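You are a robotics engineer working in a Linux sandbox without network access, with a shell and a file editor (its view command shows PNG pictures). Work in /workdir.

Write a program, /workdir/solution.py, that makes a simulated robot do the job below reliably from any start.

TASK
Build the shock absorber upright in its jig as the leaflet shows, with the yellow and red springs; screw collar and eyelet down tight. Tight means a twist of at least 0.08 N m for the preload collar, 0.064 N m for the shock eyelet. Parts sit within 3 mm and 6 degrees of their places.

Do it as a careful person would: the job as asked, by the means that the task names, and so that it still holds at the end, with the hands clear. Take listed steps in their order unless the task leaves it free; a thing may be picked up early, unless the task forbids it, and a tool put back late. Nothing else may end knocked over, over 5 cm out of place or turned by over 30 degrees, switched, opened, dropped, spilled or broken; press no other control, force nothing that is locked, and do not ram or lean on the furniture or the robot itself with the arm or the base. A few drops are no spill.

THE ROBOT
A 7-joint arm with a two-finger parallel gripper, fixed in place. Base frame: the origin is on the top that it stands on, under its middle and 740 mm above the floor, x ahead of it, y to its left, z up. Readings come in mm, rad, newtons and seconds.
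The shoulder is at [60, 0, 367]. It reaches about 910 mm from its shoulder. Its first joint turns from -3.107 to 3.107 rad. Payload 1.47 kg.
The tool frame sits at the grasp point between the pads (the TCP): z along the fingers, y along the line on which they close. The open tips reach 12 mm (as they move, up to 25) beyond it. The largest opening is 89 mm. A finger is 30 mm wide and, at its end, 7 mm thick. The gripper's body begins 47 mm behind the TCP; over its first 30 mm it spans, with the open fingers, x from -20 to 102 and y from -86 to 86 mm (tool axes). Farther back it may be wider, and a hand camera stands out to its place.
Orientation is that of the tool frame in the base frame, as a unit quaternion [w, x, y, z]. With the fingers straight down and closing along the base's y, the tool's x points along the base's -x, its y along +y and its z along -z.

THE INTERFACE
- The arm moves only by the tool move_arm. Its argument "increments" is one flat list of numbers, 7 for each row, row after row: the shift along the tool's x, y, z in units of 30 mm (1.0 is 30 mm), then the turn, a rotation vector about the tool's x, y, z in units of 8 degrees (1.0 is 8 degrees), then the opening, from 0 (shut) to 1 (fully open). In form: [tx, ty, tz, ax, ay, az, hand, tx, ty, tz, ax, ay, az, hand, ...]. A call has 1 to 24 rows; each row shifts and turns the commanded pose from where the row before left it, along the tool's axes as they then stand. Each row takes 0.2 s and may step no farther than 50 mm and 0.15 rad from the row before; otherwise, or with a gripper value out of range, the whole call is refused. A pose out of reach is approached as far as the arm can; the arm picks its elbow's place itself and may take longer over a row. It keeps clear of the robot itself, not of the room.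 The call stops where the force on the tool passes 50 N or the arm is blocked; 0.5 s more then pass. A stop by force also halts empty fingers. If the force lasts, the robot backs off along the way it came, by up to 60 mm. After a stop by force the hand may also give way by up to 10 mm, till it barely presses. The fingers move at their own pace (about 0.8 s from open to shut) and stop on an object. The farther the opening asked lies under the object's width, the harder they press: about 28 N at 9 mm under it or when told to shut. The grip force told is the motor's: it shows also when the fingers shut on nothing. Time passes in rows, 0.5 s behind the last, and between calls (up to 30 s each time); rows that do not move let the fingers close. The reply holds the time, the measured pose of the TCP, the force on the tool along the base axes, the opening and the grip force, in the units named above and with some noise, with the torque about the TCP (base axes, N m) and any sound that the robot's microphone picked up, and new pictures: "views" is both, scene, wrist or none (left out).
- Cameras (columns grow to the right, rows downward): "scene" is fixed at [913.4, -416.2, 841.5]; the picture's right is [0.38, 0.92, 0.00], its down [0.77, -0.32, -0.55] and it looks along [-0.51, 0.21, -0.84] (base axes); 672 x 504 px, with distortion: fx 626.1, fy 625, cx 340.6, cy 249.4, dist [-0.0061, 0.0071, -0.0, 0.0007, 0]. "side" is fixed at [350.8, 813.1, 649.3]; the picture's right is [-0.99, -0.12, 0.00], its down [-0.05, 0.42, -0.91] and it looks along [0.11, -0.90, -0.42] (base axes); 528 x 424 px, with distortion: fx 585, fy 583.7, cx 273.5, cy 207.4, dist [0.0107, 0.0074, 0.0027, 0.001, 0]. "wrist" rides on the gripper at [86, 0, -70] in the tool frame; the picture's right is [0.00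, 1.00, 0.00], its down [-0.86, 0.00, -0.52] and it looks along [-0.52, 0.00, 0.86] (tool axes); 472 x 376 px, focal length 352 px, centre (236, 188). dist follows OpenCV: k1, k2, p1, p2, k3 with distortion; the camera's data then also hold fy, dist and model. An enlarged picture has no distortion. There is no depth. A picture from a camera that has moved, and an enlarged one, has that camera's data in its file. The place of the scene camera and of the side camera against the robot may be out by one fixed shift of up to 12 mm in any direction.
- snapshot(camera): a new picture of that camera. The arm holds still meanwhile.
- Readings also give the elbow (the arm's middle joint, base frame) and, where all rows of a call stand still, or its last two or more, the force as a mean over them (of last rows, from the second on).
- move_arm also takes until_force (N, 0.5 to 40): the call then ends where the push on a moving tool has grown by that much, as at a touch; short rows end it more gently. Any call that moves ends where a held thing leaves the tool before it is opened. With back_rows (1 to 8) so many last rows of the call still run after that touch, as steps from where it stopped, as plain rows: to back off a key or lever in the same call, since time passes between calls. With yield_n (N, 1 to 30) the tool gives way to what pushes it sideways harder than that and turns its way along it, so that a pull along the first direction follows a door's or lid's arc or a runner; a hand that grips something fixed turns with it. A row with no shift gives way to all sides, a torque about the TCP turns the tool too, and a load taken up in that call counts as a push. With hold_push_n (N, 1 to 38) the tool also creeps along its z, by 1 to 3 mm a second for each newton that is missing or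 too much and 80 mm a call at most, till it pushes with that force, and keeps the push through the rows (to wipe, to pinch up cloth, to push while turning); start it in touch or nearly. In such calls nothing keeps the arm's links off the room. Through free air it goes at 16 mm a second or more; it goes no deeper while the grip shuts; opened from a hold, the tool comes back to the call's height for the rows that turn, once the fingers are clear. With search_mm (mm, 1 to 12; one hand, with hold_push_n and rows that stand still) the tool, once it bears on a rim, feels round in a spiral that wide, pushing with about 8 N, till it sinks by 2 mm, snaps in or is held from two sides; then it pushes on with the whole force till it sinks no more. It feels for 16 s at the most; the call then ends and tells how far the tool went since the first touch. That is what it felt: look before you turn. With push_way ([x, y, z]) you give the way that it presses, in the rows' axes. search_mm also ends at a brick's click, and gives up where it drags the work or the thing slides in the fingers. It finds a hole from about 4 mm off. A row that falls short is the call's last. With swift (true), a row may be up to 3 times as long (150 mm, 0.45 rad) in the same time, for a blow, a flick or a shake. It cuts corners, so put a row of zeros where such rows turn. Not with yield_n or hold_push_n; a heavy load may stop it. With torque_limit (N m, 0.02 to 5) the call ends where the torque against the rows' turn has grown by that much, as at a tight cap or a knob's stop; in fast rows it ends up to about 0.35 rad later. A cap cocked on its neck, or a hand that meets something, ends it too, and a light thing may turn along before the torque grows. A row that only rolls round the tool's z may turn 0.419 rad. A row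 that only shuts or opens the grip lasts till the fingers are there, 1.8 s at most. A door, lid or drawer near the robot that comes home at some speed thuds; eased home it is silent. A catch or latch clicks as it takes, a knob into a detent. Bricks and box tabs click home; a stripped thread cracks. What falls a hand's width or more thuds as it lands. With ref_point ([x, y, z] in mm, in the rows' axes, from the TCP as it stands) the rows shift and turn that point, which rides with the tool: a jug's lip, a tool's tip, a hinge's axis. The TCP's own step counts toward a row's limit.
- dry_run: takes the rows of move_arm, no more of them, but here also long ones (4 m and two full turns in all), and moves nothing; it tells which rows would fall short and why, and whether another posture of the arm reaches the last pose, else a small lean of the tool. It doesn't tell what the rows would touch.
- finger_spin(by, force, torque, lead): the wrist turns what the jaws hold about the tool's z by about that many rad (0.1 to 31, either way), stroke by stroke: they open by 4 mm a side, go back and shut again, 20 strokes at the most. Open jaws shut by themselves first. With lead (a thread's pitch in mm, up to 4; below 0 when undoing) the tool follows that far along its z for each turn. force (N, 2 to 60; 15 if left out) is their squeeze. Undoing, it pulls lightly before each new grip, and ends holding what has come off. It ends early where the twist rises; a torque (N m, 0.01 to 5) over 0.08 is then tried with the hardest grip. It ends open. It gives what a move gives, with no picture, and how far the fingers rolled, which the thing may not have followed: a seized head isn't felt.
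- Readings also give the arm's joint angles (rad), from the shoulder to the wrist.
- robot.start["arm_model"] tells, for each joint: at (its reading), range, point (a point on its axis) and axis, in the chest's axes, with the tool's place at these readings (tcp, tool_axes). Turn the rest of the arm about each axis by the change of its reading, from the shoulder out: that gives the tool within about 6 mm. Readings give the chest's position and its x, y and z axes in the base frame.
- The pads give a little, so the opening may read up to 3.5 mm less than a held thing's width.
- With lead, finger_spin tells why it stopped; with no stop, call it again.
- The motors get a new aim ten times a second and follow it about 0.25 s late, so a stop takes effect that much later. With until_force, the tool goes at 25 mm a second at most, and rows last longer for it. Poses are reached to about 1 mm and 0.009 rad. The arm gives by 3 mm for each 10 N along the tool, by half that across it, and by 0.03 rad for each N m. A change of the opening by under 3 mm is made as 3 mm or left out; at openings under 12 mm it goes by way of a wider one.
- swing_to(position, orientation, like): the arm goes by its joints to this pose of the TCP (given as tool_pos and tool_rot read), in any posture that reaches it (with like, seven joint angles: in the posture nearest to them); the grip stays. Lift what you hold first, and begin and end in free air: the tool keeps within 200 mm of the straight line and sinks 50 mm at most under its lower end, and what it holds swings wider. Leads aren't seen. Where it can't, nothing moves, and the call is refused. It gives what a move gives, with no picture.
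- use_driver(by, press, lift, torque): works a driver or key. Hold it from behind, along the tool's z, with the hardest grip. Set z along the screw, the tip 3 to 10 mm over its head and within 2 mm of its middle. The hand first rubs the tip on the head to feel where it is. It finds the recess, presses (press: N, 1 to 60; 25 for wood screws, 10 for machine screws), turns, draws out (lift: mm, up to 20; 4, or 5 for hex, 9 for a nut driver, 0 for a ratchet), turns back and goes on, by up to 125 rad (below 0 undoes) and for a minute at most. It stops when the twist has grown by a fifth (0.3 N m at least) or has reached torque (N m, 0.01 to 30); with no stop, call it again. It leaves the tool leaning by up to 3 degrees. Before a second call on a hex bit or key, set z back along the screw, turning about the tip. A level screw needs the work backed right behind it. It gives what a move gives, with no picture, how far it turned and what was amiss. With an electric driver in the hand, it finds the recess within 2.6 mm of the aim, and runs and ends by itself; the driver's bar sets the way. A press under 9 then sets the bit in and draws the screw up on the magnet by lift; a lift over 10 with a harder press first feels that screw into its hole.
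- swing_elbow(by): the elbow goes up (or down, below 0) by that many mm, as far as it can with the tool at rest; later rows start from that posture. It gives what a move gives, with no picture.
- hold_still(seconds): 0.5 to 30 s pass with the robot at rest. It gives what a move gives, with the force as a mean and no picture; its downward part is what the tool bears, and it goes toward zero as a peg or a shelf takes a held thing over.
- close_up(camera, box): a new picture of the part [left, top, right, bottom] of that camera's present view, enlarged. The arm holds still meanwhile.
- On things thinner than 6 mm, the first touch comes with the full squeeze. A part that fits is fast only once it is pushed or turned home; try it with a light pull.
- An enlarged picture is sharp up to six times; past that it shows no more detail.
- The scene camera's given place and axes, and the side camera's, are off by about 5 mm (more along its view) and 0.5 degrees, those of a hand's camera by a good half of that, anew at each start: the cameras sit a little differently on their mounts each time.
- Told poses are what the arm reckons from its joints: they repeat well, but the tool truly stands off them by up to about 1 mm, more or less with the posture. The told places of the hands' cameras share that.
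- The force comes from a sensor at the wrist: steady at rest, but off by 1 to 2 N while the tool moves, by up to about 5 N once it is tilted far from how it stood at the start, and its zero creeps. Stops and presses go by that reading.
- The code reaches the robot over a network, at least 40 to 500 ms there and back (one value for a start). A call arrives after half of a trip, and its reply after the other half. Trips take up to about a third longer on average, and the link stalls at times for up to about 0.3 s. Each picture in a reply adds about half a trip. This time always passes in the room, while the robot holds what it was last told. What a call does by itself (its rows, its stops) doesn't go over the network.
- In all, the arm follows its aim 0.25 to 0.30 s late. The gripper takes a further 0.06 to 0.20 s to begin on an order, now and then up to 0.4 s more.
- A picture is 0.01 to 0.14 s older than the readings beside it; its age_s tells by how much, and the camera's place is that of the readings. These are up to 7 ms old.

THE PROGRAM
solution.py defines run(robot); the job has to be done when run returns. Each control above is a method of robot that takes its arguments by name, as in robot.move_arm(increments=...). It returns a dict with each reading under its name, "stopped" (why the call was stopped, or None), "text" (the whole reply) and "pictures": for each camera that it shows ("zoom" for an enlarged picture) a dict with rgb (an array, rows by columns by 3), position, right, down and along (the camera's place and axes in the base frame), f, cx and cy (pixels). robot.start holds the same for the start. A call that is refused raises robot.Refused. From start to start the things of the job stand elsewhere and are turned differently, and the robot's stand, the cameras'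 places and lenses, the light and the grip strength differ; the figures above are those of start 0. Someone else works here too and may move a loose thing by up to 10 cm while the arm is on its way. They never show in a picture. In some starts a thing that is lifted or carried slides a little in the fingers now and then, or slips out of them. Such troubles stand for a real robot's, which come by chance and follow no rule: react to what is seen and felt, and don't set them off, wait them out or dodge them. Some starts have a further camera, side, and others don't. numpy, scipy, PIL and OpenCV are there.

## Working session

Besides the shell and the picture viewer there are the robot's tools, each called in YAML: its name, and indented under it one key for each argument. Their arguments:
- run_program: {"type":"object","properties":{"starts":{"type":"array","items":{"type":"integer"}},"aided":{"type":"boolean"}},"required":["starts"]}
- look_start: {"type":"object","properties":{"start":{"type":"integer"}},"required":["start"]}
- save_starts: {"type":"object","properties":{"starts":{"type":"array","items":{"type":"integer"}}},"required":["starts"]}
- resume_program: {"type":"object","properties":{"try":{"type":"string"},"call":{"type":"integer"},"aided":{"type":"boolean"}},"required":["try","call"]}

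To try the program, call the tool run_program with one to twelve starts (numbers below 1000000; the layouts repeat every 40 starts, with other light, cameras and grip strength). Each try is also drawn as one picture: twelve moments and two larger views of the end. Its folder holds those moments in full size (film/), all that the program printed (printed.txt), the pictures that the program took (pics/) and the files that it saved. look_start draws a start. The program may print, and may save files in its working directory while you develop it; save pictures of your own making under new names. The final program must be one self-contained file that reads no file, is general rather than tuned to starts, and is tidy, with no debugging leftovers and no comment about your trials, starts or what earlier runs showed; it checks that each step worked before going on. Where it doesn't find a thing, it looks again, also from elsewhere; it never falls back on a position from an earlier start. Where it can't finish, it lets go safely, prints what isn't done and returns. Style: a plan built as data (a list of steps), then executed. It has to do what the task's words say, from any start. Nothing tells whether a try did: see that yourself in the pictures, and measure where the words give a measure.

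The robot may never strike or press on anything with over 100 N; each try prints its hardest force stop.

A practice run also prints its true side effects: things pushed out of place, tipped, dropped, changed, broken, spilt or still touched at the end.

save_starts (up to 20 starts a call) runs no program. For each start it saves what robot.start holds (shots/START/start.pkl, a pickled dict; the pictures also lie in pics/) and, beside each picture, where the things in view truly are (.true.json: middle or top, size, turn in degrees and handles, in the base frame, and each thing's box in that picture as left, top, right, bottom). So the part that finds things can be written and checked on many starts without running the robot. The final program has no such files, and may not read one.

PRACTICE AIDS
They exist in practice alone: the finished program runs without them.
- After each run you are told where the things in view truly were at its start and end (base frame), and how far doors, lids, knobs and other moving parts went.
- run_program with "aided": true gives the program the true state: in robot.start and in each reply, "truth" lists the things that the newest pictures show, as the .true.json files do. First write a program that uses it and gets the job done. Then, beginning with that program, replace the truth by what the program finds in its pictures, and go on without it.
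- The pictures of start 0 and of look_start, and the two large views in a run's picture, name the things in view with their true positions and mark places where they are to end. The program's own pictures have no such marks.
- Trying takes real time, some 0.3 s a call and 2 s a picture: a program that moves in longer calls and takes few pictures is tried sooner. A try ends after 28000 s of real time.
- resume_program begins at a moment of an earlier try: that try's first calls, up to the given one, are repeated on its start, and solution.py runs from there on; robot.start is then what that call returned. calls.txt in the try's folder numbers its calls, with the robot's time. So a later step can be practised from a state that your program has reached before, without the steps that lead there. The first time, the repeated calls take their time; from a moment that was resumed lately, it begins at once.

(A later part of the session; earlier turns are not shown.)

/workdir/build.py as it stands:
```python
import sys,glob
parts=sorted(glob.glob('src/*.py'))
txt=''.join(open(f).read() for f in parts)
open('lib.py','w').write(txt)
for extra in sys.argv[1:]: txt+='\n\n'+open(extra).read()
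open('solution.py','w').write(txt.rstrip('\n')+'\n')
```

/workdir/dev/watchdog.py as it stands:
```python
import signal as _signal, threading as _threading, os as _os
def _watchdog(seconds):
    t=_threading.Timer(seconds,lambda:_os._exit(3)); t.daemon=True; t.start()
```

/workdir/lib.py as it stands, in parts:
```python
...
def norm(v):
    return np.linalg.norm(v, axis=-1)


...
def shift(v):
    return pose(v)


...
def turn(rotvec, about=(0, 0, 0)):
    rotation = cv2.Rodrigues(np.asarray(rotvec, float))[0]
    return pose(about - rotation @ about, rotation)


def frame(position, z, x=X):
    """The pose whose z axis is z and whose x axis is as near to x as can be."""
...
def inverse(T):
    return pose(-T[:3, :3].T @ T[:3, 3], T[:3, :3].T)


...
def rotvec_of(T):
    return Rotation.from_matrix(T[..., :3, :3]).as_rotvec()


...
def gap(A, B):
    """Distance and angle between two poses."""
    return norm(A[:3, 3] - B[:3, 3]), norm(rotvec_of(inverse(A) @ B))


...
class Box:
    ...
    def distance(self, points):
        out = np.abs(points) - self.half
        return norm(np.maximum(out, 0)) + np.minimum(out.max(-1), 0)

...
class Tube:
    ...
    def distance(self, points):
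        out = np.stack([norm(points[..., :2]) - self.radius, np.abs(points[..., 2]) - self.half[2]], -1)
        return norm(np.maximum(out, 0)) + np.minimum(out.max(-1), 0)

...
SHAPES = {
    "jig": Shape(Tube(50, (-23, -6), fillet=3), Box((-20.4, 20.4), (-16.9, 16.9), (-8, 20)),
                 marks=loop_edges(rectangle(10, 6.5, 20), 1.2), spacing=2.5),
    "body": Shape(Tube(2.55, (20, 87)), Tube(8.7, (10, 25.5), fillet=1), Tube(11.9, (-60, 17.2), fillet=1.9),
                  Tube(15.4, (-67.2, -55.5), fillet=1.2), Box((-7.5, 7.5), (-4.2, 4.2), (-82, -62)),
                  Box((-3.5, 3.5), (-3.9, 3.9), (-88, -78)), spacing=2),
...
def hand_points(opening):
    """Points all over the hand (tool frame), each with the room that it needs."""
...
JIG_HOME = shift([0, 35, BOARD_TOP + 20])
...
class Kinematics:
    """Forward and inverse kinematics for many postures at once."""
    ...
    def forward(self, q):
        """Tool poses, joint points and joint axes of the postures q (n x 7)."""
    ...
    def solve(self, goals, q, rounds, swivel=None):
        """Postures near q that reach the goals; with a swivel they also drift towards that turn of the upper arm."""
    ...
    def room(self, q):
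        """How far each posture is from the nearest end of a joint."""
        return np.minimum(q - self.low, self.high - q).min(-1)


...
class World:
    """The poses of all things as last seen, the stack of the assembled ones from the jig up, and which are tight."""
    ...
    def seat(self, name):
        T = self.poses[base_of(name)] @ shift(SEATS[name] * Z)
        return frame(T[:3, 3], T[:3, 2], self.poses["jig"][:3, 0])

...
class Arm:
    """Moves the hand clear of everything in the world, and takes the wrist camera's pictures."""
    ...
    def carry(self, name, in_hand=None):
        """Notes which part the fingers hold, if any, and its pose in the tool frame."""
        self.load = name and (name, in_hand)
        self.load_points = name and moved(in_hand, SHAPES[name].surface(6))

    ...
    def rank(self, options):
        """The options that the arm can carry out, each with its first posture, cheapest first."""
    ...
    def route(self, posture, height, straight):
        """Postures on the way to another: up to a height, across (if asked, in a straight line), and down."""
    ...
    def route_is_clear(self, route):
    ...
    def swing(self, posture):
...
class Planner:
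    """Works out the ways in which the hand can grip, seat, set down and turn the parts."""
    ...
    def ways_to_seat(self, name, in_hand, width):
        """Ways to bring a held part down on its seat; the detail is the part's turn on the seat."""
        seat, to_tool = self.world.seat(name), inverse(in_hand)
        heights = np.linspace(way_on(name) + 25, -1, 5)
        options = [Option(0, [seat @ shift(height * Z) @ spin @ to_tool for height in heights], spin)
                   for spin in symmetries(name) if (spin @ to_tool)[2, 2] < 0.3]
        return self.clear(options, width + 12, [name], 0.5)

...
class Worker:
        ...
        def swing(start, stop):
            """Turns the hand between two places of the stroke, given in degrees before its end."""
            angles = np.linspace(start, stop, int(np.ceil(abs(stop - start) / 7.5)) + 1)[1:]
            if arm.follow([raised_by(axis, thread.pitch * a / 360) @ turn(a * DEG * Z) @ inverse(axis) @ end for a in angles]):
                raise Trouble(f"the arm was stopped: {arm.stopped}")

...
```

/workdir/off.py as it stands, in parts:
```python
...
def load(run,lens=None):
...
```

```bash
cd /workdir && cat > tmp/an.py <<'E'
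import sys,pickle; sys.path.insert(0,'.')
from lib import *
np.set_printoptions(precision=2,suppress=True,linewidth=200)
rows=[]
for s in (0,1):
    kin=Kinematics(pickle.load(open(f'shots/{s}/start.pkl','rb')))
    for q,t,n,why in pickle.load(open(f'runs/031_start{s}/swing.pkl','rb')):
        P=np.linspace(q,t,21); T,J,_=kin.forward(P)
        pts,needs=hand_points(89)
        H=pts@T[:,:3,:3].transpose(0,2,1)+T[:,None,:3,3]
        col=SHAPES['stand'].distance(H.reshape(-1,3)).reshape(21,-1).min(1)
        # upper arm
        a,b=J[:,1],J[:,3]; u=np.clip(np.sum((H-a[:,None])*(b-a)[:,None],2)/np.sum((b-a)**2,1)[:,None],0,1)
        ua=norm(H-(a[:,None]+u[...,None]*(b-a)[:,None])).min(1)
        ws=norm(J[:,5]-J[:,1])
        line=T[0,:3,3]+np.linspace(0,1,21)[:,None]*(T[-1,:3,3]-T[0,:3,3])
        rows.append((n is None,q,t,n,col.min(),ua.min(),ws.min(),norm(T[:,:3,3]-line).max(),min(T[0,2,3],T[-1,2,3])-T[:,2,3].min(),why))
for r in rows:
    if r[0]: print(r[1],r[2],'col %.0f ua %.0f ws %.0f off %.0f sink %.0f'%r[4:9])
ok=[r for r in rows if not r[0]]
A=np.array([r[4:9] for r in ok]); print(np.percentile(A,[0,1,5,50,95,100],0))
print('posture miss',np.percentile([np.abs(r[3]-r[2]).max() for r in ok if not r[9]],[50,90,99,100]))
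print('q6 small ok:',sorted(round(abs(r[2][5]),2) for r in ok)[:30])
print('q4 big ok:',sorted(round(abs(r[2][3]),2) for r in ok)[-30:])
for r in ok:
    if r[9]: print('stop',r[1],r[2],'col %.0f ua %.0f ws %.0f'%r[4:7],r[9][:60])
E
timeout 200 python3 tmp/an.py
```

```text
[-0.79 -0.87 -0.25  2.33  2.36  1.47 -0.45] [-1.06 -0.82 -0.31  2.21  1.34  1.34 -1.67] col 304 ua 367 ws 371 off 34 sink 0
[-0.48 -0.77  0.34  2.56  0.01  0.14  2.64] [-0.2  -1.26  0.02  3.   -0.25 -0.58  2.85] col 149 ua 236 ws 180 off 20 sink 0
[-0.36 -0.6  -0.03  1.98  1.82  1.6  -0.62] [-0.37 -1.27  0.47  2.59  1.51  1.37 -0.58] col 211 ua 302 ws 302 off 54 sink 0
[-0.03 -0.93  0.23  2.37  1.29  0.99 -1.23] [-0.26 -0.67 -0.23  2.74  2.44  1.65 -1.23] col 205 ua 295 ws 256 off 60 sink 7
[ 0.84 -0.8   0.39  2.43  2.47 -1.27 -0.8 ] [ 0.92 -1.26 -0.09  1.83  2.3  -0.99 -1.81] col 60 ua 151 ws 345 off 68 sink 0
[ 0.21 -0.42  0.02  2.47 -1.17 -1.23  0.87] [-0.26 -0.99 -0.22  2.82 -0.18 -0.42  2.25] col 200 ua 262 ws 235 off 98 sink 0
[ 0.53 -0.53 -0.08  2.83 -0.73 -0.73 -1.2 ] [ 0.62 -1.2  -0.46  2.35 -1.54 -0.39 -2.23] col 180 ua 265 ws 232 off 56 sink 0
[ 0.14 -1.06 -0.02  2.69  2.35 -0.17  1.66] [-0.37 -1.21 -0.12  3.09  1.57 -0.71  0.19] col 51 ua 140 ws 155 off 51 sink 0
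[-0.29  0.08  0.21  2.02 -2.12  0.93 -2.5 ] [ 0.16  0.44  0.27  2.22 -2.88  1.78 -2.49] col 386 ua 364 ws 400 off 49 sink 0
[-0.56 -0.45 -0.09  2.08  1.7   0.49  0.26] [-1.1  -0.79 -0.01  1.8   1.47  1.06  1.4 ] col 312 ua 399 ws 435 off 48 sink 0
[ 0.27 -0.47 -0.17  2.34  0.64  0.22  1.16] [ 0.75 -0.48 -0.17  2.82  0.32 -0.77  2.11] col 199 ua 282 ws 234 off 29 sink 0
[ 0.65 -0.07 -0.4   2.43  1.7  -1.23  1.61] [ 0.48  0.13 -0.27  2.8   1.39 -1.45  0.59] col 132 ua 181 ws 239 off 5 sink 0
[ 1.17 -0.88  0.28  2.59  1.25 -0.77  1.42] [ 1.13 -0.89  0.45  2.27  1.79 -1.36  0.67] col 77 ua 237 ws 300 off 25 sink 0
[-0.98 -0.39  0.12  2.13 -1.52  0.17  0.56] [-0.53 -0.85  0.28  2.66 -2.35  0.78  1.17] col 198 ua 289 ws 280 off 25 sink 21
[ 0.6  -0.29 -0.38  2.5   0.32 -0.14  2.27] [ 0.74 -0.9  -0.19  2.47 -0.84 -1.09  2.44] col 153 ua 292 ws 325 off 131 sink 0
[ 1.11 -0.04  0.41  1.88  1.96 -0.86 -0.68] [ 0.73  0.32 -0.08  2.23  1.68 -1.49 -0.15] col 239 ua 234 ws 399 off 85 sink 2
[-0.07 -0.18 -0.15  2.45 -1.38  1.31 -1.66] [-0.21  0.35 -0.36  2.06 -1.67  1.79 -0.28] col 247 ua 316 ws 341 off 16 sink 0
[-0.83 -0.39 -0.2   1.91  2.25  1.18 -2.1 ] [-0.36 -0.6  -0.23  2.32  2.73  1.79 -1.55] col 334 ua 375 ws 374 off 36 sink 0
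[ 0.59 -0.78  0.48  2.94  1.08 -1.2  -1.75] [ 0.57 -1.16  0.09  2.28  2.02 -0.74 -0.47] col 110 ua 194 ws 200 off 35 sink 0
[ 0.   -0.55  0.28  2.49  0.74 -0.11  0.61] [-0.59 -0.9  -0.06  1.8   1.37  0.86  0.99] col 260 ua 352 ws 329 off 94 sink 0
[-0.07 -0.52 -0.45  2.59 -2.05 -1.04  0.94] [ 0.53 -1.12 -0.26  2.3  -2.61 -0.59 -0.01] col 114 ua 199 ws 302 off 36 sink 0
[ 1.08 -0.56  0.37  2.22  2.01 -1.02  0.36] [ 0.98 -1.21  0.21  2.24  2.56 -1.42  1.24] col 102 ua 153 ws 395 off 35 sink 0
[ 1.1  -0.55 -0.18  2.5   2.45  0.28  0.24] [ 0.85 -1.18 -0.45  2.74  2.61  0.75  0.3 ] col 175 ua 268 ws 257 off 28 sink 0
[[  0.95  81.95 144.31   2.39   0.  ]
 [ 35.23 108.99 175.18   4.65   0.  ]
 [ 82.8  170.89 205.27   8.33   0.  ]
 [228.63 299.89 353.97  35.79   0.  ]
 [375.83 398.56 475.29 100.46   2.25]
 [444.44 408.43 512.41 298.9  159.93]]
posture miss [0.03 0.15 3.34 5.35]
q6 small ok: [np.float64(0.0), np.float64(0.01), np.float64(0.02), np.float64(0.02), np.float64(0.03), np.float64(0.03), np.float64(0.03), np.float64(0.03), np.float64(0.04), np.float64(0.04), np.float64(0.04), np.float64(0.04), np.float64(0.04), np.float64(0.05), np.float64(0.05), np.float64(0.06), np.float64(0.06), np.float64(0.06), np.float64(0.06), np.float64(0.06), np.float64(0.07), np.float64(0.07), np.float64(0.07), np.float64(0.07), np.float64(0.08), np.float64(0.09), np.float64(0.1), np.float64(0.1), np.float64(0.1), np.float64(0.11)]
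q4 big ok: [np.float64(2.81), np.float64(2.83), np.float64(2.83), np.float64(2.83), np.float64(2.83), np.float64(2.83), np.float64(2.84), np.float64(2.85), np.float64(2.85), np.float64(2.85), np.float64(2.86), np.float64(2.86), np.float64(2.86), np.float64(2.88), np.float64(2.9), np.float64(2.9), np.float64(2.9), np.float64(2.92), np.float64(2.92), np.float64(2.92), np.float64(2.93), np.float64(2.94), np.float64(2.94), np.float64(2.96), np.float64(2.97), np.float64(2.97), np.float64(3.01), np.float64(3.02), np.float64(3.03), np.float64(3.11)]
stop [-1.33 -0.47  0.42  1.92 -1.17 -0.59  1.51] [-0.95 -0.13  0.15  1.92 -1.01  0.12  0.18] col 384 ua 356 ws 471 the force on the tool passed its limit at 50 N (the readings
stop [-1.   -0.2   0.21  1.91 -1.09  0.05  0.38] [-0.83 -0.86 -0.1   1.77 -0.65 -0.36  1.76] col 167 ua 389 ws 474 the force on the tool passed its limit at 50 N (the readings
stop [-1.08 -0.24  0.25  1.89 -1.14  0.    0.58] [-0.84 -0.59 -0.21  2.57 -2.07  0.47  0.38] col 214 ua 300 ws 307 the force on the tool passed its limit at 50 N (the readings
stop [-0.45  0.03  0.04  1.92 -1.96  0.92  0.26] [-0.79 -0.07 -0.41  1.7  -0.96  0.31  0.57] col 412 ua 406 ws 472 the force on the tool passed its limit at 52 N (the readings
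stop [-0.44 -0.52  0.2   2.47  1.81  0.77 -1.21] [-0.95 -0.34 -0.29  1.78  2.34  1.3  -2.24] col 254 ua 338 ws 334 the force on the tool passed its limit at 53 N (the readings
stop [-0.83 -0.39 -0.2   1.91  2.25  1.18 -2.1 ] [-0.4  -0.31 -0.4   2.46  2.3   1.11 -2.28] col 281 ua 355 ws 338 the force on the tool passed its limit at 50 N (the readings
stop [-0.63 -0.29  0.1   2.27  0.88 -0.34  2.22] [-1.08  0.26  0.2   2.29  0.06 -0.41  2.93] col 328 ua 373 ws 383 the force on the tool passed its limit at 59 N (the readings
stop [-0.6  -0.3   0.08  1.73  2.4  -0.3   0.9 ] [-0.68 -0.18 -0.2   1.87  1.62 -0.85  0.26] col 341 ua 313 ws 482 the force on the tool passed its limit at 54 N (the readings
stop [-0.54 -0.08 -0.13  2.02 -0.59 -1.13  0.69] [-1.03  0.23 -0.    1.98 -1.34 -0.26 -0.24] col 371 ua 303 ws 450 the force on the tool passed its limit at 50 N (the readings
stop [-0.85  0.11 -0.01  2.01 -1.03 -0.56 -0.05] [-0.57  0.55 -0.16  1.92 -0.63 -0.7  -1.01] col 382 ua 356 ws 450 the arm was blocked; the commanded pose is now the measured 
stop [-1.16 -0.07  0.22  2.07 -1.96 -0.41 -1.53] [-0.98  0.14 -0.03  1.99 -1.48 -0.58 -0.68] col 305 ua 341 ws 437 the arm was blocked; the commanded pose is now the measured 
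stop [-1.13 -0.36  0.03  2.02 -0.95 -0.85 -1.31] [-0.72  0.14 -0.38  2.14 -0.34 -0.1   0.  ] col 366 ua 330 ws 420 the force on the tool passed its limit at 50 N (the readings
stop [-0.5  -0.7   0.12  2.44  0.79 -1.1  -1.06] [-0.43 -0.15 -0.2   1.87  0.11 -0.27 -0.14] col 269 ua 296 ws 343 the force on the tool passed its limit at 50 N (the readings
stop [-0.5  -0.19 -0.1   1.9   0.23 -0.33 -0.26] [-0.95 -0.38  0.29  2.55  1.33 -1.23 -0.55] col 188 ua 243 ws 312 the force on the tool passed its limit at 50 N (the readings
stop [-0.65 -0.25  0.07  2.05  0.56 -0.55 -0.39] [-0.82 -0.16  0.24  2.02  0.98  0.39 -0.11] col 390 ua 374 ws 443 the force on the tool passed its limit at 50 N (the readings
stop [-0.85 -0.25  0.29  2.03  0.8  -0.29 -0.39] [-0.44 -0.16 -0.04  2.3   0.96 -0.55 -0.29] col 314 ua 354 ws 380 the force on the tool passed its limit at 50 N (the readings
stop [-0.52 -0.05  0.34  2.69  1.42 -1.26  1.41] [-0.83 -0.43 -0.08  2.33  0.74 -1.2   1.63] col 157 ua 213 ws 272 the force on the tool passed its limit at 50 N (the readings
```

```bash
cd /workdir && cat > tmp/an2.py <<'E'
import sys,pickle; sys.path.insert(0,'.')
from lib import *
np.set_printoptions(precision=2,suppress=True,linewidth=200)
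st=pickle.load(open('shots/1/start.pkl','rb')); kin=Kinematics(st)
print({k:v['position'] for k,v in st['pictures'].items()})
for q,t,n,why in pickle.load(open(f'runs/031_start1/swing.pkl','rb')):
    if n is not None and why: T,J,_=kin.forward(n); print(T[0,:3,3],T[0,:3,2],'wrist',J[0,5])
st=pickle.load(open('shots/3/start.pkl','rb'))
class R: start=st
w=World(); a=Arm(R(),w); a.joints=np.array([0.35,-0.6,-0.17,2.55,1.64,-0.3,-1.9])
for goal in ([0.1,0.2,0,1.9,0.3,1.3,-1.0],[0.1,0.0,0,2.1,0.8,1.0,-2.0]):
  for straight in (True,False):
    r=a.route(np.array(goal),250,straight); print(straight); 
    for q in r: print('  ',q,a.kinematics.forward(q)[0][0,:3,3])
E
timeout 100 python3 tmp/an2.py; sed -n '/733.5 >> recover/,/put_on/p' runs/029_start3/log.txt | sed -e 's/, /,/g; s/^ *//; s/  */ /g; s/ F \[.*\] w / w /' | uniq -c -f2 | cut -c1-170 | head -12; for s in 0 2 3 4 5 6 7 8 9 10; do python3 -c "
import pickle;st=pickle.load(open('shots/$s/start.pkl','rb'));print($s,{k:[round(x) for x in v['position']] for k,v in st['pictures'].items()})"; done
```

```text
{'scene': array([  68.4, -272.5,  671.5]), 'wrist': array([187.1, 380.9, 339.5]), 'side': array([-128.7,  631.2,  362. ])}
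[ 530.37 -374.86  680.3 ] [ 0.66 -0.74 -0.17] wrist [ 313.4  -235.18  690.72]
[ 513.25 -373.49  714.5 ] [ 0.66 -0.75 -0.09] wrist [ 296.01 -233.92  709.7 ]
[ 440.67 -388.1   630.25] [ 0.48 -0.86 -0.17] wrist [ 255.1  -214.04  674.59]
[ 558.41 -388.24  583.67] [ 0.31 -0.95 -0.09] wrist [ 415.14 -178.69  631.2 ]
[ 388.14 -310.86  893.67] [0.76 0.05 0.65] wrist [ 181.98 -251.47  749.95]
[ 398.88 -311.83  874.42] [0.77 0.03 0.64] wrist [ 188.99 -249.76  737.39]
[ 467.98 -371.72  593.2 ] [ 0.63 -0.76 -0.17] wrist [ 351.33 -141.42  586.86]
[ 414.17 -375.56  685.65] [ 0.58 -0.79 -0.16] wrist [ 326.55 -145.52  763.74]
[ 585.27 -358.65  533.89] [ 0.91 -0.37 -0.22] wrist [ 330.41 -317.04  537.72]
[ 612.63 -361.44  493.93] [ 0.91 -0.33 -0.23] wrist [ 357.12 -323.94  496.89]
[ 524.65 -346.29  454.93] [ 0.82 -0.33 -0.46] wrist [ 286.73 -330.85  554.17]
[ 433.88 -384.41  766.05] [ 0.79 -0.58  0.22] wrist [ 217.71 -292.26  658.92]
[ 510.64 -357.84  811.41] [ 0.77 -0.62  0.18] wrist [ 343.8  -199.5   693.96]
[ 454.85 -371.44  784.47] [ 0.63 -0.74  0.24] wrist [ 339.65 -175.55  661.78]
[ 492.36 -369.84  721.8 ] [ 0.71 -0.7  -0.  ] wrist [ 350.76 -161.67  664.25]
[ 490.76 -370.93  700.42] [ 0.7  -0.71 -0.02] wrist [ 352.86 -158.91  648.18]
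[ 280.08 -380.84  584.6 ] [ 0.05 -0.99  0.11] wrist [ 320.57 -139.92  500.88]
True
   [ 0.35 -0.6  -0.17  2.55  1.64 -0.3  -1.9 ] [503.36 -65.85 478.37]
   [ 0.13 -0.46 -0.25  2.57  1.04  0.59 -1.76] [507.23  22.02 383.37]
   [ 0.1  0.2  0.   1.9  0.3  1.3 -1. ] [511.1  109.89 288.37]
False
   [ 0.35 -0.6  -0.17  2.55  1.64 -0.3  -1.9 ] [503.36 -65.85 478.37]
   [ 0.22 -0.2  -0.08  2.22  0.97  0.5  -1.45] [598.34 118.44 447.36]
   [ 0.1  0.2  0.   1.9  0.3  1.3 -1. ] [511.1  109.89 288.37]
True
   [ 0.35 -0.6  -0.17  2.55  1.64 -0.3  -1.9 ] [503.36 -65.85 478.37]
   [ 0.22 -0.49 -0.16  2.58  1.34  0.36 -2.15] [524.    51.44 416.43]
   [ 0.1  0.   0.   2.1  0.8  1.  -2. ] [544.63 168.72 354.48]
False
   [ 0.35 -0.6  -0.17  2.55  1.64 -0.3  -1.9 ] [503.36 -65.85 478.37]
   [ 0.22 -0.3  -0.08  2.33  1.22  0.35 -1.95] [588.26  86.55 464.6 ]
   [ 0.1  0.   0.   2.1  0.8  1.  -2. ] [544.63 168.72 354.48]
      1 733.5 >> recover:
      1 753.2 #486 move_ 3 [504.4,-62.8,475.8] w 37.4 q [0.35,-0.6,-0.17,2.55,1.64,-0.3,-1.9] 
      1 754.1 #487 move_ 1 [504.4,-62.8,475.8] w 37.4 q [0.35,-0.6,-0.17,2.55,1.64,-0.3,-1.9] 
      1 754.1 >> set_down:
      1 756.5 #488 swing 0 [532.8,-14.2,298.2] w 37.4 q [0.06,-0.21,-0.09,2.56,1.72,0.3,-2.31] 
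      1 758.1 #489 swing 0 [546.0,-45.7,115.5] w 37.4 q [-0.23,0.4,-0.02,2.3,1.51,0.59,-2.4] 
      1 759.0 #490 move_ 1 [545.4,-45.2,115.6] w 37.4 q [-0.22,0.4,-0.02,2.3,1.52,0.59,-2.41] 
      1 759.0 entered cost 0.99 of 45 last [545.5,-45.0,40.3] ax[0.455,0.455,-0.766] yaw45.0 x [0.54,0.54,0.64] []
      1 762.4 #492 move_ 13 {'until_force': 5} [545.3,-45.8,54.9] w 37.4 q [-0.24,0.58,-0.0,2.22,1.67,0.59,-2.59] 
      1 765.2 #493 move_ 9 {'until_force': 4} [544.7,-45.4,40.2] w 37.4 q [-0.24,0.63,-0.0,2.2,1.7,0.59,-2.64] stopped in row 9: the force on the tool changed by as much 
      1 766.7 #494 move_ 2 [544.7,-45.4,40.1] w 51.1 q [-0.24,0.63,-0.0,2.2,1.7,0.59,-2.64] 
      1 768.6 #495 move_ 6 [546.2,-44.5,115.4] w 51.1 q [-0.22,0.4,-0.02,2.3,1.53,0.59,-2.42] 
0 {'scene': [913, -416, 842], 'wrist': [374, -51, 339], 'side': [351, 813, 649]}
2 {'scene': [216, 530, 1030], 'wrist': [205, -364, 354], 'side': [164, 846, 496]}
3 {'scene': [-72, 378, 837], 'wrist': [374, 48, 356], 'side': [-478, 812, 623]}
4 {'scene': [-132, 289, 632], 'wrist': [294, 338, 386], 'side': [-333, 858, 481]}
5 {'scene': [36, 703, 674], 'wrist': [373, -57, 332], 'side': [-649, 1239, 595]}
6 {'scene': [1022, 626, 687], 'wrist': [316, 351, 416], 'side': [-175, 536, 308]}
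7 {'scene': [937, 402, 856], 'wrist': [259, 284, 333], 'side': [-13, 837, 449]}
8 {'scene': [931, 636, 826], 'wrist': [314, 232, 429], 'side': [-138, 623, 508]}
9 {'scene': [979, 465, 863], 'wrist': [332, 162, 423], 'side': [-514, 527, 518]}
10 {'scene': [996, 664, 728], 'wrist': [236, 413, 363], 'side': [-528, 704, 605]}
```

```bash
cd /workdir && cat off.py | head -60; grep -E 'rec (jig|body)' runs/029_start3/log.txt | head -4 | cut -c1-150; python3 -c "
import json;print(open('shots/3/pics/'+sorted(__import__('os').listdir('shots/3/pics'))[2]).read()[:1500])"; ls shots/3 shots/3/pics
```

```text
from lib import *
import lib, pickle, glob, time
from tools import montage
def load(run,lens=None):
    V=[]; lens=lens or Lens(); sl=Lens()
    with open(run+'/views.pkl','rb') as f:
        while True:
            try: d=pickle.load(f)
            except EOFError: break
            d['rgb']=cv2.imdecode(d.pop('jpg'),1)[:,:,::-1].copy()
            v=View(d,lens if d['tool'] is not None else sl,d['tool'],([(fingers(d['opening']),np.eye(4))]+([(SHAPES[d['load'][0]],d['load'][1])] if d.get('load') else [])) if d['tool'] is not None else ()); v.tag=d['tag']; v.truth=d['truth']; v.d=d; v.number=d['number']; V.append(v)
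    return V,lens
def draw(v,items,gain=1.5,scale=1):
    im=(255*(np.clip(v.rgb*v.lens.gain,0,255)/255.)**(1/gain)).astype(np.uint8)[:,:,::-1].copy()
    if scale!=1: im=cv2.resize(im,None,fx=scale,fy=scale,interpolation=cv2.INTER_CUBIC)
    for shape,T in items:
        P=moved(T,shape.wire[::2]) if isinstance(shape,Spring) else visible_outline(shape,T,v,())[0]
        for u in (v.project(P)+0.5)*scale-0.5:
            if np.all(np.abs(u)<5000): cv2.circle(im,(int(u[0]*16),int(u[1]*16)),10,(0,255,0),-1,cv2.LINE_AA,4)
    return im
def board_of(T):
    b=T['body']; B=frame([0,0,0],Z,heading((b['yaw']-90)*DEG)); B[:2,3]=b['centre'][:2]; return B@shift([178,76,0])
RUNS=sorted(glob.glob('runs/02[12]_*'))
def prep(r):
    V,lens=load(r); T=V[-1].truth; B=board_of(T); J=B@shift([0,35,28])
    cal=[v for v in V if v.tag.startswith('cal')]
    P=moved(B,np.array([[x,y,8] for x in np.arange(-100,100,5) for y in np.arange(-50,120,5) if np.hypot(x,y-35)>62]))
    c=np.concatenate([sample(v.rgb.astype(np.float32),v.project(P[v.sees(P)])) for v in cal[:2]])
    g=np.median(c.mean(1,keepdims=True)/(c+1),0); lens.gain=g.astype(np.float32)
    J1=calibrate(lens,SHAPES['jig'],J,cal)
    return V,lens,T,B,J1
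def starts_for(name,p,tilt=None):
    if name=='eyelet': return [frame(p,heading(a),heading(a+np.pi/2)) for a in np.arange(0,360,30)*DEG]
    axes=[Z]+[np.sin(24*DEG)*heading(a)+np.cos(24*DEG)*Z for a in np.arange(6)*np.pi/3]
    if 'spring' in name:
        if tilt and tilt>40: axes=[np.sin(t*DEG)*heading(a)+np.cos(t*DEG)*Z for t in (55,90) for a in np.arange(8)*np.pi/4]
        return [frame(p,a,heading(k*np.pi/2)) for a in axes for k in range(4)]
    return [frame(p,a) for a in axes]
   7.5  rec jig 0.73 [403.1, 25.2, 28.0] ax[-0.0, 0.0, 1.0] yaw-0.7 0.7s  TRUE [400.0, 25.0, 28.0] tilt0 yaw180.0
  57.5  rec jig 0.75 [400.1, 25.3, 28.0] ax[-0.0, -0.0, 1.0] yaw-178.7 0.6s  TRUE [400.0, 25.0, 28.0] tilt0 yaw180.0
  57.5  rec body 0.64 [577.5, 137.2, 24.3] ax[-1.0, 0.004, -0.009] yaw114.3 1.2s  TRUE [578.0, 136.0, 26.0] tilt90 yaw-90.0
 108.5  rec body 0.69 [577.7, 136.5, 25.6] ax[-1.0, -0.0, -0.001] yaw-89.4 0.7s  TRUE [578.0, 136.0, 26.0] tilt90 yaw-90.0
{"time_s": 0.0, "things": [{"name": "shock body", "centre": [578.0, 136.0, 26.0], "size": [30.0, 30.0, 176.0], "yaw": -90.0, "tilt": 90, "foot_top_z": [9.0, 42.0], "box": [264, 152, 310, 221]}, {"name": "short spring", "centre": [518.0, -102.0, 22.0], "size": [36.0, 36.0, 35.0], "yaw": 75.0, "tilt": 20, "foot_top_z": [-1.0, 46.0], "box": [405, 150, 429, 175]}, {"name": "spring coupler", "centre": [280.0, 73.0, 15.0], "size": [38.0, 38.0, 14.0], "yaw": 159.0, "tilt": 0, "foot_top_z": [8.0, 22.0], "box": [390, 292, 415, 315]}, {"name": "long red spring", "centre": [444.0, 188.0, 43.0], "size": [36.0, 36.0, 70.0], "yaw": -83.0, "tilt": 0, "foot_top_z": [8.0, 78.0], "box": [279, 226, 304, 265]}, {"name": "spring cup", "centre": [269.0, -43.0, 15.0], "size": [38.0, 38.0, 14.0], "yaw": -46.0, "tilt": 0, "foot_top_z": [8.0, 22.0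], "box": [455, 268, 480, 289]}, {"name": "preload collar", "centre": [321.0, 200.0, 15.0], "size": [41.0, 41.0, 13.0], "yaw": -41.0, "tilt": 0, "foot_top_z": [8.0, 21.0], "box": [306, 304, 333, 329]}, {"name": "shock eyelet", "centre": [166.0, 219.0, 10.0], "size": [21.0, 13.0, 37.0], "yaw": 58.0, "tilt": 79, "foot_top_z": [-6.0, 25.0], "box": [348, 395, 365, 422]}, {"name": "shock jig", "centre": [400.0, 25.0, 28.0], "size": [100.0, 100.0, 40.0], "yaw": 180.0, "tilt": 0, "foot_top_z": [8.0, 48.0], "box": [361, 212, 420, 263]}, {"name": "shock kit board", "centre": [400.0, 60.0, 12.0], "size": [560.0, 300.0, 24.0], "yaw": 180.0, "tilt": 0, "foot_top_z": [0.0
shots/3:
pics
start.pkl

shots/3/pics:
000_scene.json
000_scene.png
000_scene.true.json
000_side.json
000_side.png
000_side.true.json
000_wrist.json
000_wrist.png
000_wrist.true.json
```

```bash
cd /workdir && cat > tmp/an3.py <<'E'
import sys,pickle; sys.path.insert(0,'.')
from lib import *
np.set_printoptions(precision=2,suppress=True,linewidth=200)
st=pickle.load(open('shots/3/start.pkl','rb'))
class R: start=st
w=World(); a=Arm(R(),w); a.joints=np.array([0.35,-0.6,-0.17,2.55,1.64,-0.3,-1.9]); a.tool=a.aim=a.kinematics.forward(a.joints)[0][0]
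B=frame([400,60,0],Z,-X); w.poses.update(board=B,fittings=B,jig=B@JIG_HOME,leaflet=B@shift([0,215,0]))
for n in ('body','collar','yellow spring','coupler','red spring'): w.poses[n]=w.seat(n); w.stack.append(n)
a.width=37.4; a.carry('cup',frame([-11.1,-0.1,23.4],[0.629,0,-0.777]))
P=Planner(a,w)
for o in a.rank(P.ways_to_seat(*a.load,37.4))[:8]:
    print('%.2f'%o.cost,o.posture)
    for straight in (True,False):
        r=a.route(o.posture,0,straight); print('    ',a.route_is_clear(r),*['%s %s'%(q,a.kinematics.forward(q)[0][0,:3,3].round()) for q in r[1:-1]])
E
timeout 100 python3 tmp/an3.py
```

```text
0.59 [-0.17 -0.45 -0.1   2.8   0.9   0.82 -1.95]
     True [ 0.01 -0.75 -0.1   2.87  1.18  0.3  -1.85] [450. -23. 369.]
     True [ 0.09 -0.53 -0.13  2.67  1.27  0.3  -1.93] [504. -13. 382.]
0.59 [-0.25 -0.31 -0.07  2.66  0.8   1.01 -2.15]
     True [-0.04 -0.73 -0.12  2.84  1.11  0.41 -1.97] [451. -23. 369.]
     True [ 0.05 -0.46 -0.12  2.6   1.22  0.36 -2.02] [521. -14. 385.]
0.61 [-0.28 -0.18 -0.05  2.52  0.7   1.16 -2.3 ]
     True [-0.07 -0.7  -0.14  2.8   1.05  0.52 -2.08] [452. -23. 369.]
     True [ 0.03 -0.39 -0.11  2.53  1.17  0.43 -2.1 ] [536.  -1. 388.]
0.62 [-0.28 -0.06 -0.02  2.38  0.59  1.29 -2.44]
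     True [-0.09 -0.66 -0.17  2.76  0.99  0.61 -2.2 ] [453. -23. 369.]
     True [ 0.03 -0.33 -0.09  2.47  1.11  0.49 -2.17] [550.  17. 391.]
0.63 [-0.25  0.04 -0.01  2.25  0.47  1.39 -2.56]
     True [-0.09 -0.62 -0.21  2.71  0.93  0.69 -2.32] [453. -23. 369.]
     True [ 0.05 -0.28 -0.09  2.4   1.06  0.54 -2.23] [561.  38. 395.]
0.67 [-0.21  0.12  0.02  2.14  0.36  1.48 -2.69]
     True [-0.09 -0.58 -0.23  2.67  0.88  0.76 -2.43] [454. -23. 369.]
     True [ 0.07 -0.24 -0.08  2.35  1.    0.59 -2.29] [568.  61. 397.]
0.91 [ 0.74 -0.14 -0.02  2.69  1.98 -0.71 -0.94]
     True
     True
0.94 [ 0.69  0.02  0.02  2.52  2.14 -0.84 -0.85]
     True
     True
```

```bash
cd /workdir && sed -n '484,488p' runs/029_start3/calls.txt | cut -c1-250; grep -c . runs/029_start3/calls.txt; grep -n -i refus runs/029_start3/calls.txt | head -3 | cut -c1-400; cat > dev/swing_exp.py <<'E'
import pickle,time
def run(robot):
    _watchdog(200)
    kin=Kinematics(pickle.load(open('/workdir/shots/3/start.pkl','rb'))); print(robot.start.get('joint angles'),list(robot.start))
    def sw(t,like=True):
        t=np.array(t); T=kin.forward(t)[0][0]; x,y,z,w=Rotation.from_matrix(T[:3,:3]).as_quat()
        try:
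            r=robot.swing_to(position=T[:3,3].tolist(),orientation=[float(v) for v in (w,x,y,z)],**({'like':t.tolist()} if like else {})); print('ok',t,r['joint angles']); return True
        except robot.Refused as e: print('no',t,like,e)
    for t in ([0.09,-0.53,-0.13,2.67,1.27,0.3,-1.93],[0.05,-0.28,-0.09,2.4,1.06,0.54,-2.23],[0.07,-0.24,-0.08,2.35,1,0.59,-2.29],[0.69,0.02,0.02,2.52,2.14,-0.84,-0.85]):
        if sw(t): return
    robot.move_arm(increments=[0,0,0,0,0,0,0.0])
    for t in ([0.09,-0.53,-0.13,2.67,1.27,0.3,-1.93],[0.05,-0.28,-0.09,2.4,1.06,0.54,-2.23],[0.07,-0.24,-0.08,2.35,1,0.59,-2.29],[0.69,0.02,0.02,2.52,2.14,-0.84,-0.85]):
        if sw(t) or sw(t,False): return
E
python3 build.py dev/watchdog.py dev/swing_exp.py
```

```text
484 731.3 s swing_to
485 733.5 s swing_to
486 753.2 s move_arm
487 754.1 s move_arm
488 756.5 s swing_to
760
```

resume_program:
  try: "029_start3"
  call: 485
  aided: true

```text
start 3: the program ran to its end; ended at 735 s after 4 calls; force stops 0; side effects: shock cup is still touched; picture: runs/032_start3/film.png
truly, at the start (base frame, mm): shock body middle [578.0, 136.0, 26.0], turned -90.0 degrees; short spring middle [518.0, -102.0, 22.0], turned 75.0 degrees; spring coupler middle [280.0, 73.0, 15.0], turned 159.0 degrees; long red spring middle [444.0, 188.0, 43.0], turned -83.0 degrees; spring cup middle [269.0, -43.0, 15.0], turned -46.0 degrees; preload collar middle [321.0, 200.0, 15.0], turned -41.0 degrees; shock eyelet middle [166.0, 219.0, 10.0], turned 58.0 degrees; shock jig middle [400.0, 25.0, 28.0], turned 180.0 degrees; shock kit board middle [400.0, 60.0, 12.0], turned 180.0 degrees; shock leaflet middle [416.0, -253.0, 133.0], turned -177.0 degrees; long green spring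 middle [190.0, 0.0, 43.0], turned 180.0 degrees
truly, at the end (base frame, mm): shock body middle [401.0, 26.0, 115.0], turned 179.0 degrees; short spring middle [401.0, 27.0, 87.0], turned 65.0 degrees; spring coupler middle [401.0, 26.0, 107.0], turned 171.0 degrees; long red spring middle [402.0, 26.0, 145.0], turned -122.0 degrees; spring cup middle [400.0, 24.0, 235.0], turned 25.0 degrees; preload collar middle [401.0, 26.0, 67.0], turned -39.0 degrees; shock eyelet middle [166.0, 219.0, 10.0], turned 58.0 degrees; shock jig middle [400.0, 26.0, 28.0], turned 180.0 degrees; shock kit board middle [400.0, 60.0, 12.0], turned 180.0 degrees; long green spring middle [190.0, 0.0, 43.0], turned 180.0 degrees; shock leaflet middle [416.0, -253.0, 133.0], turned -177.0 degrees
[0.353, -0.595, -0.169, 2.552, 1.632, -0.293, -1.888] ['stopped', 'text', 'clock', 'tool_pos', 'tool_rot', 'contact_force', 'wrist_torque', 'grip_width', 'gripper_force', 'joint angles', 'elbow', 'chest position', 'chest axes', 'truth', 'pictures', 'arm_model']
no [ 0.09 -0.53 -0.13  2.67  1.27  0.3  -1.93] True it found no way there; nothing moved
no [ 0.05 -0.28 -0.09  2.4   1.06  0.54 -2.23] True it found no way there; nothing moved
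no [ 0.07 -0.24 -0.08  2.35  1.    0.59 -2.29] True it found no way there; nothing moved
ok [ 0.69  0.02  0.02  2.52  2.14 -0.84 -0.85] [0.616, 0.021, 0.094, 2.519, 2.143, -0.841, -0.853]
```

```bash
cd /workdir && cat > tmp/an.py <<'E'
import sys,pickle; sys.path.insert(0,'.')
from lib import *
np.set_printoptions(precision=2,suppress=True,linewidth=220)
R=[]
for s in (0,1):
    kin=Kinematics(pickle.load(open(f'shots/{s}/start.pkl','rb')))
    D=pickle.load(open(f'runs/031_start{s}/swing.pkl','rb'))
    if s==0:
        q=np.array([0.353,-0.595,-0.169,2.552,1.632,-0.293,-1.888])
        D+=[(q,np.array(t),None,'x') for t in ([0.09,-0.53,-0.13,2.67,1.27,0.3,-1.93],[0.05,-0.28,-0.09,2.4,1.06,0.54,-2.23],[0.07,-0.24,-0.08,2.35,1,0.59,-2.29])]
    for q,t,n,why in D:
        P=np.linspace(q,t,21); T,J,_=kin.forward(P)
        sol,good=kin.solve(T[-1:],q[None],60)
        ang=gap(T[0],T[-1])[1]
        dev=max(gap(T[k],T[0]@turn(rotvec_of(inverse(T[0])@T[-1])*k/20))[1] for k in range(21))
        R.append(dict(ref=n is None,q=q,t=t,n=n,good=good[0],d=np.abs(sol[0]-t).max(),room=kin.room(sol)[0],z0=T[0,2,3],z1=T[-1,2,3],x1=T[-1,0,3],y1=T[-1,1,3],tz0=T[0,2,2],tz1=T[-1,2,2],ang=ang,dev=dev,cross=q[5]*t[5]<0,miss=-1 if n is None else np.abs(n-t).max(),dist=gap(T[0],T[-1])[0],up=T[:,2,2].max()-max(T[0,2,2],T[-1,2,2])))
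keys=['d','room','z0','z1','x1','y1','tz0','tz1','ang','dev','cross','dist','up']
print(keys)
for r in R:
    if r['ref']: print(np.array([float(r[k]) for k in keys]))
A=np.array([[float(r[k]) for k in keys] for r in R if not r['ref']]); print(np.percentile(A,[0,5,25,50,75,95,100],0))
print('cross ok',sum(r['cross'] for r in R if not r['ref']))
for r in R:
    if r['miss']>0.5 and not 'force' in str(r) : print('miss',r['q'],r['t'],r['n'])
E
timeout 200 python3 tmp/an.py
```

```text
['d', 'room', 'z0', 'z1', 'x1', 'y1', 'tz0', 'tz1', 'ang', 'dev', 'cross', 'dist', 'up']
[   0.24    0.95  906.59  749.51  271.48 -240.33    0.83    0.04    1.88    0.15    0.    182.21    0.  ]
[  0.38   0.15 583.4  684.57 348.21   0.44  -0.36   0.38   0.83   0.06   1.   197.23   0.  ]
[  0.05   0.57 856.9  549.01 310.23 291.09   0.26  -0.43   0.72   0.09   0.   358.26   0.  ]
[  0.62   0.46 646.14 687.42 421.   -37.27  -0.31   0.78   1.56   0.25   0.   295.2    0.  ]
[   0.35    0.41  497.83  791.61  254.79 -114.19   -0.58    0.11    0.81    0.15    0.    358.96    0.  ]
[   0.78    0.38  652.2   667.03  392.16 -164.03    0.17    0.15    2.4     0.42    0.    474.98    0.15]
[  0.45   0.75 516.64 841.23 271.92  66.32  -0.11   0.49   1.93   0.23   0.   416.92   0.  ]
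[   0.8     0.1   520.33  425.22  177.19 -297.45   -0.17   -0.3     2.24    0.25    0.    360.54    0.  ]
[  0.15   0.12 509.1  435.77 666.34 182.54   0.05   0.6    0.99   0.16   0.   371.98   0.  ]
[   0.46    1.21  705.67  943.62  326.04 -136.66    0.03    0.19    0.47    0.11    0.    327.37    0.04]
[  0.23   0.46 475.83 385.86 504.66 -10.76  -0.41  -0.57   0.54   0.04   1.   103.61   0.  ]
[  0.48   0.73 475.83 394.32 561.6   34.95  -0.41  -0.65   1.06   0.06   1.   138.92   0.  ]
[  0.49   0.79 475.83 393.89 566.96  58.06  -0.41  -0.68   1.21   0.07   1.   158.21   0.01]
[  0.58   0.38 559.13 526.02 479.78 184.74  -0.45  -0.05   0.61   0.12   1.   177.89   0.  ]
[   0.16    0.23  436.66  393.98  377.   -188.34   -0.34   -0.05    1.68    0.03    0.     67.76    0.  ]
[  0.23   0.48 708.93 735.06 210.95 109.85   0.24   0.15   0.6    0.1    0.   158.85   0.05]
[   0.31    0.53  630.25  625.83  437.49 -167.81   -0.17    0.4     0.69    0.14    0.    220.35    0.  ]
[  0.65   0.58 450.19 857.3  154.31 210.32  -0.5    0.68   1.95   0.08   0.   611.64   0.  ]
[  0.1    0.14 532.57 426.81 485.51  11.22  -0.44  -0.1    1.52   0.11   0.   490.87   0.  ]
[   0.11    1.1   379.18  464.54  327.15 -455.72   -0.33    0.34    1.47    0.18    0.    191.21    0.  ]
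[   0.03    0.31  893.67  897.79  327.55 -119.64    0.65    0.96    1.39    0.03    0.    200.64    0.  ]
[  0.46   0.55 625.98 733.35 312.76 -33.9    0.39   0.1    2.81   0.15   0.   187.21   0.  ]
[  0.54   1.08 578.64 982.39 296.39 -40.15  -0.29   0.32   0.99   0.25   1.   489.58   0.  ]
[  0.23   0.67 458.56 657.63 290.6  138.22  -0.42  -0.07   2.16   0.17   0.   220.22   0.  ]
[  0.     0.24 606.03 582.6  185.28  18.1   -0.27  -0.52   1.69   0.04   0.   266.78   0.  ]
[  0.08   0.42 486.4  689.42 372.99 143.76  -0.15   0.66   0.99   0.04   0.   311.36   0.  ]
[[   0.     -1.44  268.33  330.16  121.65 -596.18   -1.     -0.98    0.2     0.01    0.     50.37    0.  ]
 [   0.02    0.13  362.28  362.97  175.45 -390.15   -0.71   -0.69    0.37    0.02    0.    109.09    0.  ]
 [   0.13    0.35  487.37  485.82  295.33 -175.79   -0.36   -0.36    0.84    0.05    0.    199.51    0.  ]
 [   0.3     0.59  620.29  614.64  405.51   29.21   -0.04   -0.05    1.16    0.09    0.    282.71    0.  ]
 [   0.52    0.83  786.42  786.36  500.85  203.68    0.31    0.31    1.59    0.14    0.    387.48    0.  ]
 [   1.06    1.18  955.17  956.01  636.38  434.33    0.74    0.75    2.08    0.22    1.    551.74    0.03]
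 [   3.16    1.46 1093.67 1100.53  762.11  625.31    0.97    0.97    2.78    0.45    1.    827.43    0.19]]
cross ok 64
miss [ 0.53 -0.96  0.16  2.18  1.47 -0.45  1.91] [ 1.1  -1.2  -0.01  2.67  0.49 -0.67  0.9 ] [ 2.   -1.18 -0.07  2.52  0.87 -1.19 -0.  ]
miss [ 1.08 -0.68 -0.27  1.89  2.11 -0.79  0.05] [ 0.64 -1.28 -0.47  1.8   2.76  0.   -0.58] [-0.31 -0.93 -0.41  2.05  2.16  0.67  0.76]
miss [-0.03 -0.93  0.23  2.37  1.29  0.99 -1.23] [ 0.25 -1.29  0.04  2.38  0.95  1.56 -0.34] [ 2.23 -0.95 -0.16  1.98  2.48 -1.23 -1.98]
miss [-0.84  0.06  0.17  1.82 -1.52 -0.15 -1.31] [-1.04 -0.19 -0.2   2.43 -1.09 -0.99 -2.05] [ 0.36 -0.98 -1.06  2.21 -2.87 -0.01 -0.73]
miss [-0.5  -0.19 -0.2   2.26 -2.47  0.46 -2.08] [-0.71 -0.86  0.14  2.2  -2.41  0.5  -2.03] [ 0.   -0.5  -0.04  2.22  0.76 -1.16  0.86]
miss [ 0.39  0.19 -0.27  1.99  0.77 -0.15  2.83] [ 0.84  0.26 -0.26  2.33  0.11 -1.13  1.64] [ 0.14 -0.1   0.43  2.25 -3.02  0.7  -1.57]
miss [-1.   -0.58 -0.01  1.87  2.45 -0.65 -1.57] [-0.78 -0.95  0.45  1.93  3.    0.11 -0.94] [ 0.15 -0.83 -0.01  2.07 -2.35  0.41 -2.5 ]
miss [ 0.53 -0.53 -0.08  2.83 -0.73 -0.73 -1.2 ] [ 0.82  0.08 -0.08  2.64 -0.7  -1.37 -0.4 ] [ 2.02  0.34 -1.35  2.6  -0.65 -1.55 -0.13]
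miss [ 1.2  -0.05 -0.48  2.35 -1.44 -1.19 -1.54] [ 1.04 -0.25 -0.42  2.85 -0.46 -1.4  -2.83] [ 1.11 -0.9  -0.35  2.79  2.72  0.68  0.3 ]
miss [ 0.58 -0.28 -0.    2.21  0.96  1.44  1.2 ] [ 0.01 -0.9   0.27  1.91  0.12  0.48  1.24] [ 0.84 -0.8   0.    1.84 -0.97  0.74  1.93]
miss [ 0.68 -0.83  0.45  2.63  0.41  1.01  2.1 ] [ 0.16 -1.18  0.02  2.7   1.14  0.15  1.34] [ 0.87 -1.13 -0.16  2.45  1.89 -0.51  0.36]
miss [ 1.   -0.22 -0.19  2.42  1.87 -1.11  1.72] [ 0.65 -0.82  0.23  2.67  0.82 -1.39  0.36] [-1.89  0.78  3.06  2.61  0.73 -1.65  0.03]
miss [-0.71 -0.71  0.45  1.97  1.98 -1.26 -2.65] [-0.91 -0.67  0.39  2.66  0.94 -0.64 -2.46] [-0.64 -0.89 -0.16  2.54 -2.1   0.42  0.12]
miss [ 0.59 -0.14 -0.03  1.94 -1.8  -0.52 -0.85] [ 0.25  0.06 -0.18  1.97 -0.97 -1.37 -0.92] [ 0.83 -0.47 -0.48  2.2   2.07  0.94  2.21]
miss [-0.33 -0.48  0.    2.11  1.27  0.69  0.34] [-0.18 -1.01  0.18  2.47  1.14  0.33 -0.77] [ 0.9  -0.88 -0.2   2.15  1.97 -0.64 -1.98]
miss [ 0.95 -0.75 -0.45  1.8  -0.71  1.3  -2.93] [ 0.74 -0.28 -0.32  1.79 -1.21  0.49 -1.8 ] [ 1.47  0.64 -2.04  1.15 -2.16 -0.79 -0.02]
miss [-0.44 -0.44  0.16  2.78 -0.77 -0.41  0.47] [-0.7  -0.99  0.33  2.56 -0.53  0.31  1.69] [ 0.49 -0.46 -0.1   2.17  1.72 -1.14 -0.67]
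miss [-0.01 -0.79 -0.48  2.21 -1.61 -0.65  0.77] [ 0.32 -1.17 -0.06  2.31 -2.72 -0.03  0.8 ] [ 1.64 -1.05 -0.1   2.48  1.1  -1.26  2.83]
miss [ 1.15 -0.54 -0.07  2.6   0.67  0.07  0.65] [ 1.17 -0.96 -0.08  2.05 -0.19 -0.36 -0.14] [ 0.97 -0.92 -0.17  1.96 -0.78 -0.42  0.56]
miss [ 0.8  -0.61 -0.38  2.48 -1.96  0.07 -0.74] [ 0.66 -0.99 -0.38  2.22 -1.48  0.26 -0.5 ] [-0.19 -0.74 -0.12  1.97 -1.98 -0.43  0.41]
miss [-0.19 -0.74 -0.12  1.97 -1.98 -0.43  0.41] [-0.66 -0.43  0.04  2.04 -0.86 -0.36  0.98] [-1.33 -0.47  0.42  1.92 -1.17 -0.59  1.51]
miss [-1.   -0.2   0.21  1.91 -1.09  0.05  0.38] [-0.83 -0.86 -0.1   1.77 -0.65 -0.36  1.76] [-1.08 -0.24  0.25  1.89 -1.14  0.    0.58]
miss [-1.08 -0.24  0.25  1.89 -1.14  0.    0.58] [-0.84 -0.59 -0.21  2.57 -2.07  0.47  0.38] [-0.98 -0.39  0.12  2.13 -1.52  0.17  0.56]
miss [-0.92 -0.35 -0.02  3.02  2.31  1.58 -0.9 ] [-0.52 -0.95 -0.07  2.34  1.47  1.61 -0.18] [-0.18 -0.46 -0.29  2.02 -1.75 -1.47  2.79]
miss [-0.3  -0.68  0.15  1.73 -1.68 -0.89  1.54] [ 0.07 -1.04  0.04  2.4  -1.07 -0.67  1.11] [ 0.74 -1.04 -0.    2.13 -2.76 -0.04  2.55]
miss [ 0.6  -0.29 -0.38  2.5   0.32 -0.14  2.27] [ 0.7  -0.88 -0.09  2.93 -0.34 -0.54  2.74] [ 0.63 -0.97  0.18  2.57  2.58  0.12  0.08]
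miss [ 0.51  0.21  0.08  1.93  1.29 -0.72 -1.36] [ 0.97  0.36 -0.15  2.06  0.1  -1.27 -2.78] [ 0.23 -0.06  0.58  2.14 -3.04  0.94  0.31]
miss [-0.45  0.03  0.04  1.92 -1.96  0.92  0.26] [-0.79 -0.07 -0.41  1.7  -0.96  0.31  0.57] [-0.46 -0.02 -0.    1.89 -1.75  0.8   0.35]
miss [ 0.8  -0.28 -0.42  2.53 -2.65  1.77  1.92] [ 1.01 -0.92 -0.03  2.07 -2.22  1.44  1.67] [ 0.34 -0.48  0.34  1.69  1.17 -1.26 -1.25]
miss [ 0.34 -0.48  0.34  1.69  1.17 -1.26 -1.25] [ 0.43 -0.74 -0.07  2.33  0.31 -1.06 -2.39] [ 0.07 -1.03 -0.01  2.2  -2.91  0.56  1.  ]
miss [ 0.23 -0.88 -0.1   2.65 -0.56  0.42  1.83] [ 0.42 -1.29 -0.3   2.06 -1.74  1.14  0.8 ] [-0.12 -1.11 -0.38  2.06 -1.38  0.65  0.79]
miss [-0.83 -0.39 -0.2   1.91  2.25  1.18 -2.1 ] [-0.4  -0.31 -0.4   2.46  2.3   1.11 -2.28] [-0.81 -0.39 -0.2   1.95  2.26  1.16 -2.11]
miss [-0.81 -0.39 -0.2   1.95  2.26  1.16 -2.11] [-0.79 -1.04  0.28  2.21  2.63  0.53 -1.18] [ 0.65 -0.85 -0.25  2.38  0.36 -0.85  0.18]
miss [-0.63 -0.29  0.1   2.27  0.88 -0.34  2.22] [-1.08  0.26  0.2   2.29  0.06 -0.41  2.93] [-0.76 -0.25  0.27  2.25  1.03 -0.43  2.09]
miss [-0.76 -0.25  0.27  2.25  1.03 -0.43  2.09] [-0.84 -0.92  0.36  2.44  1.52  0.02  1.4 ] [-0.53 -0.8   0.19  2.25  2.11 -0.24  0.65]
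miss [-0.6  -0.3   0.08  1.73  2.4  -0.3   0.9 ] [-0.68 -0.18 -0.2   1.87  1.62 -0.85  0.26] [-0.67 -0.29  0.13  1.79  2.15 -0.45  0.8 ]
miss [-0.85  0.11 -0.01  2.01 -1.03 -0.56 -0.05] [-0.57  0.55 -0.16  1.92 -0.63 -0.7  -1.01] [-0.8   0.23 -0.03  1.98 -0.94 -0.6  -0.3 ]
miss [-1.13 -0.36  0.03  2.02 -0.95 -0.85 -1.31] [-0.72  0.14 -0.38  2.14 -0.34 -0.1   0.  ] [-1.03 -0.24 -0.04  2.05 -0.78 -0.63 -0.87]
miss [ 0.87 -0.55  0.25  2.49  1.13 -0.88 -2.71] [ 0.57 -1.01  0.21  2.23  1.09 -0.92 -1.99] [ 1.43 -0.89  0.05  2.13  0.88 -1.46 -2.47]
miss [-0.5  -0.19 -0.1   1.9   0.23 -0.33 -0.26] [-0.95 -0.38  0.29  2.55  1.33 -1.23 -0.55] [-0.65 -0.25  0.07  2.05  0.56 -0.55 -0.39]
miss [-0.65 -0.25  0.07  2.05  0.56 -0.55 -0.39] [-0.82 -0.16  0.24  2.02  0.98  0.39 -0.11] [-0.85 -0.25  0.29  2.03  0.8  -0.29 -0.39]
miss [-0.07 -0.52 -0.45  2.59 -2.05 -1.04  0.94] [ 0.14 -1.1   0.05  2.23 -2.04 -0.18  2.43] [ 0.95 -0.86  0.25  2.3   1.37 -0.81 -1.09]
miss [ 0.78 -0.79  0.07  2.73  1.95 -0.63 -0.59] [ 1.16 -1.1   0.13  2.2   2.24  0.17 -0.27] [ 1.44 -1.05  0.    2.09  2.74  0.01 -0.96]
```

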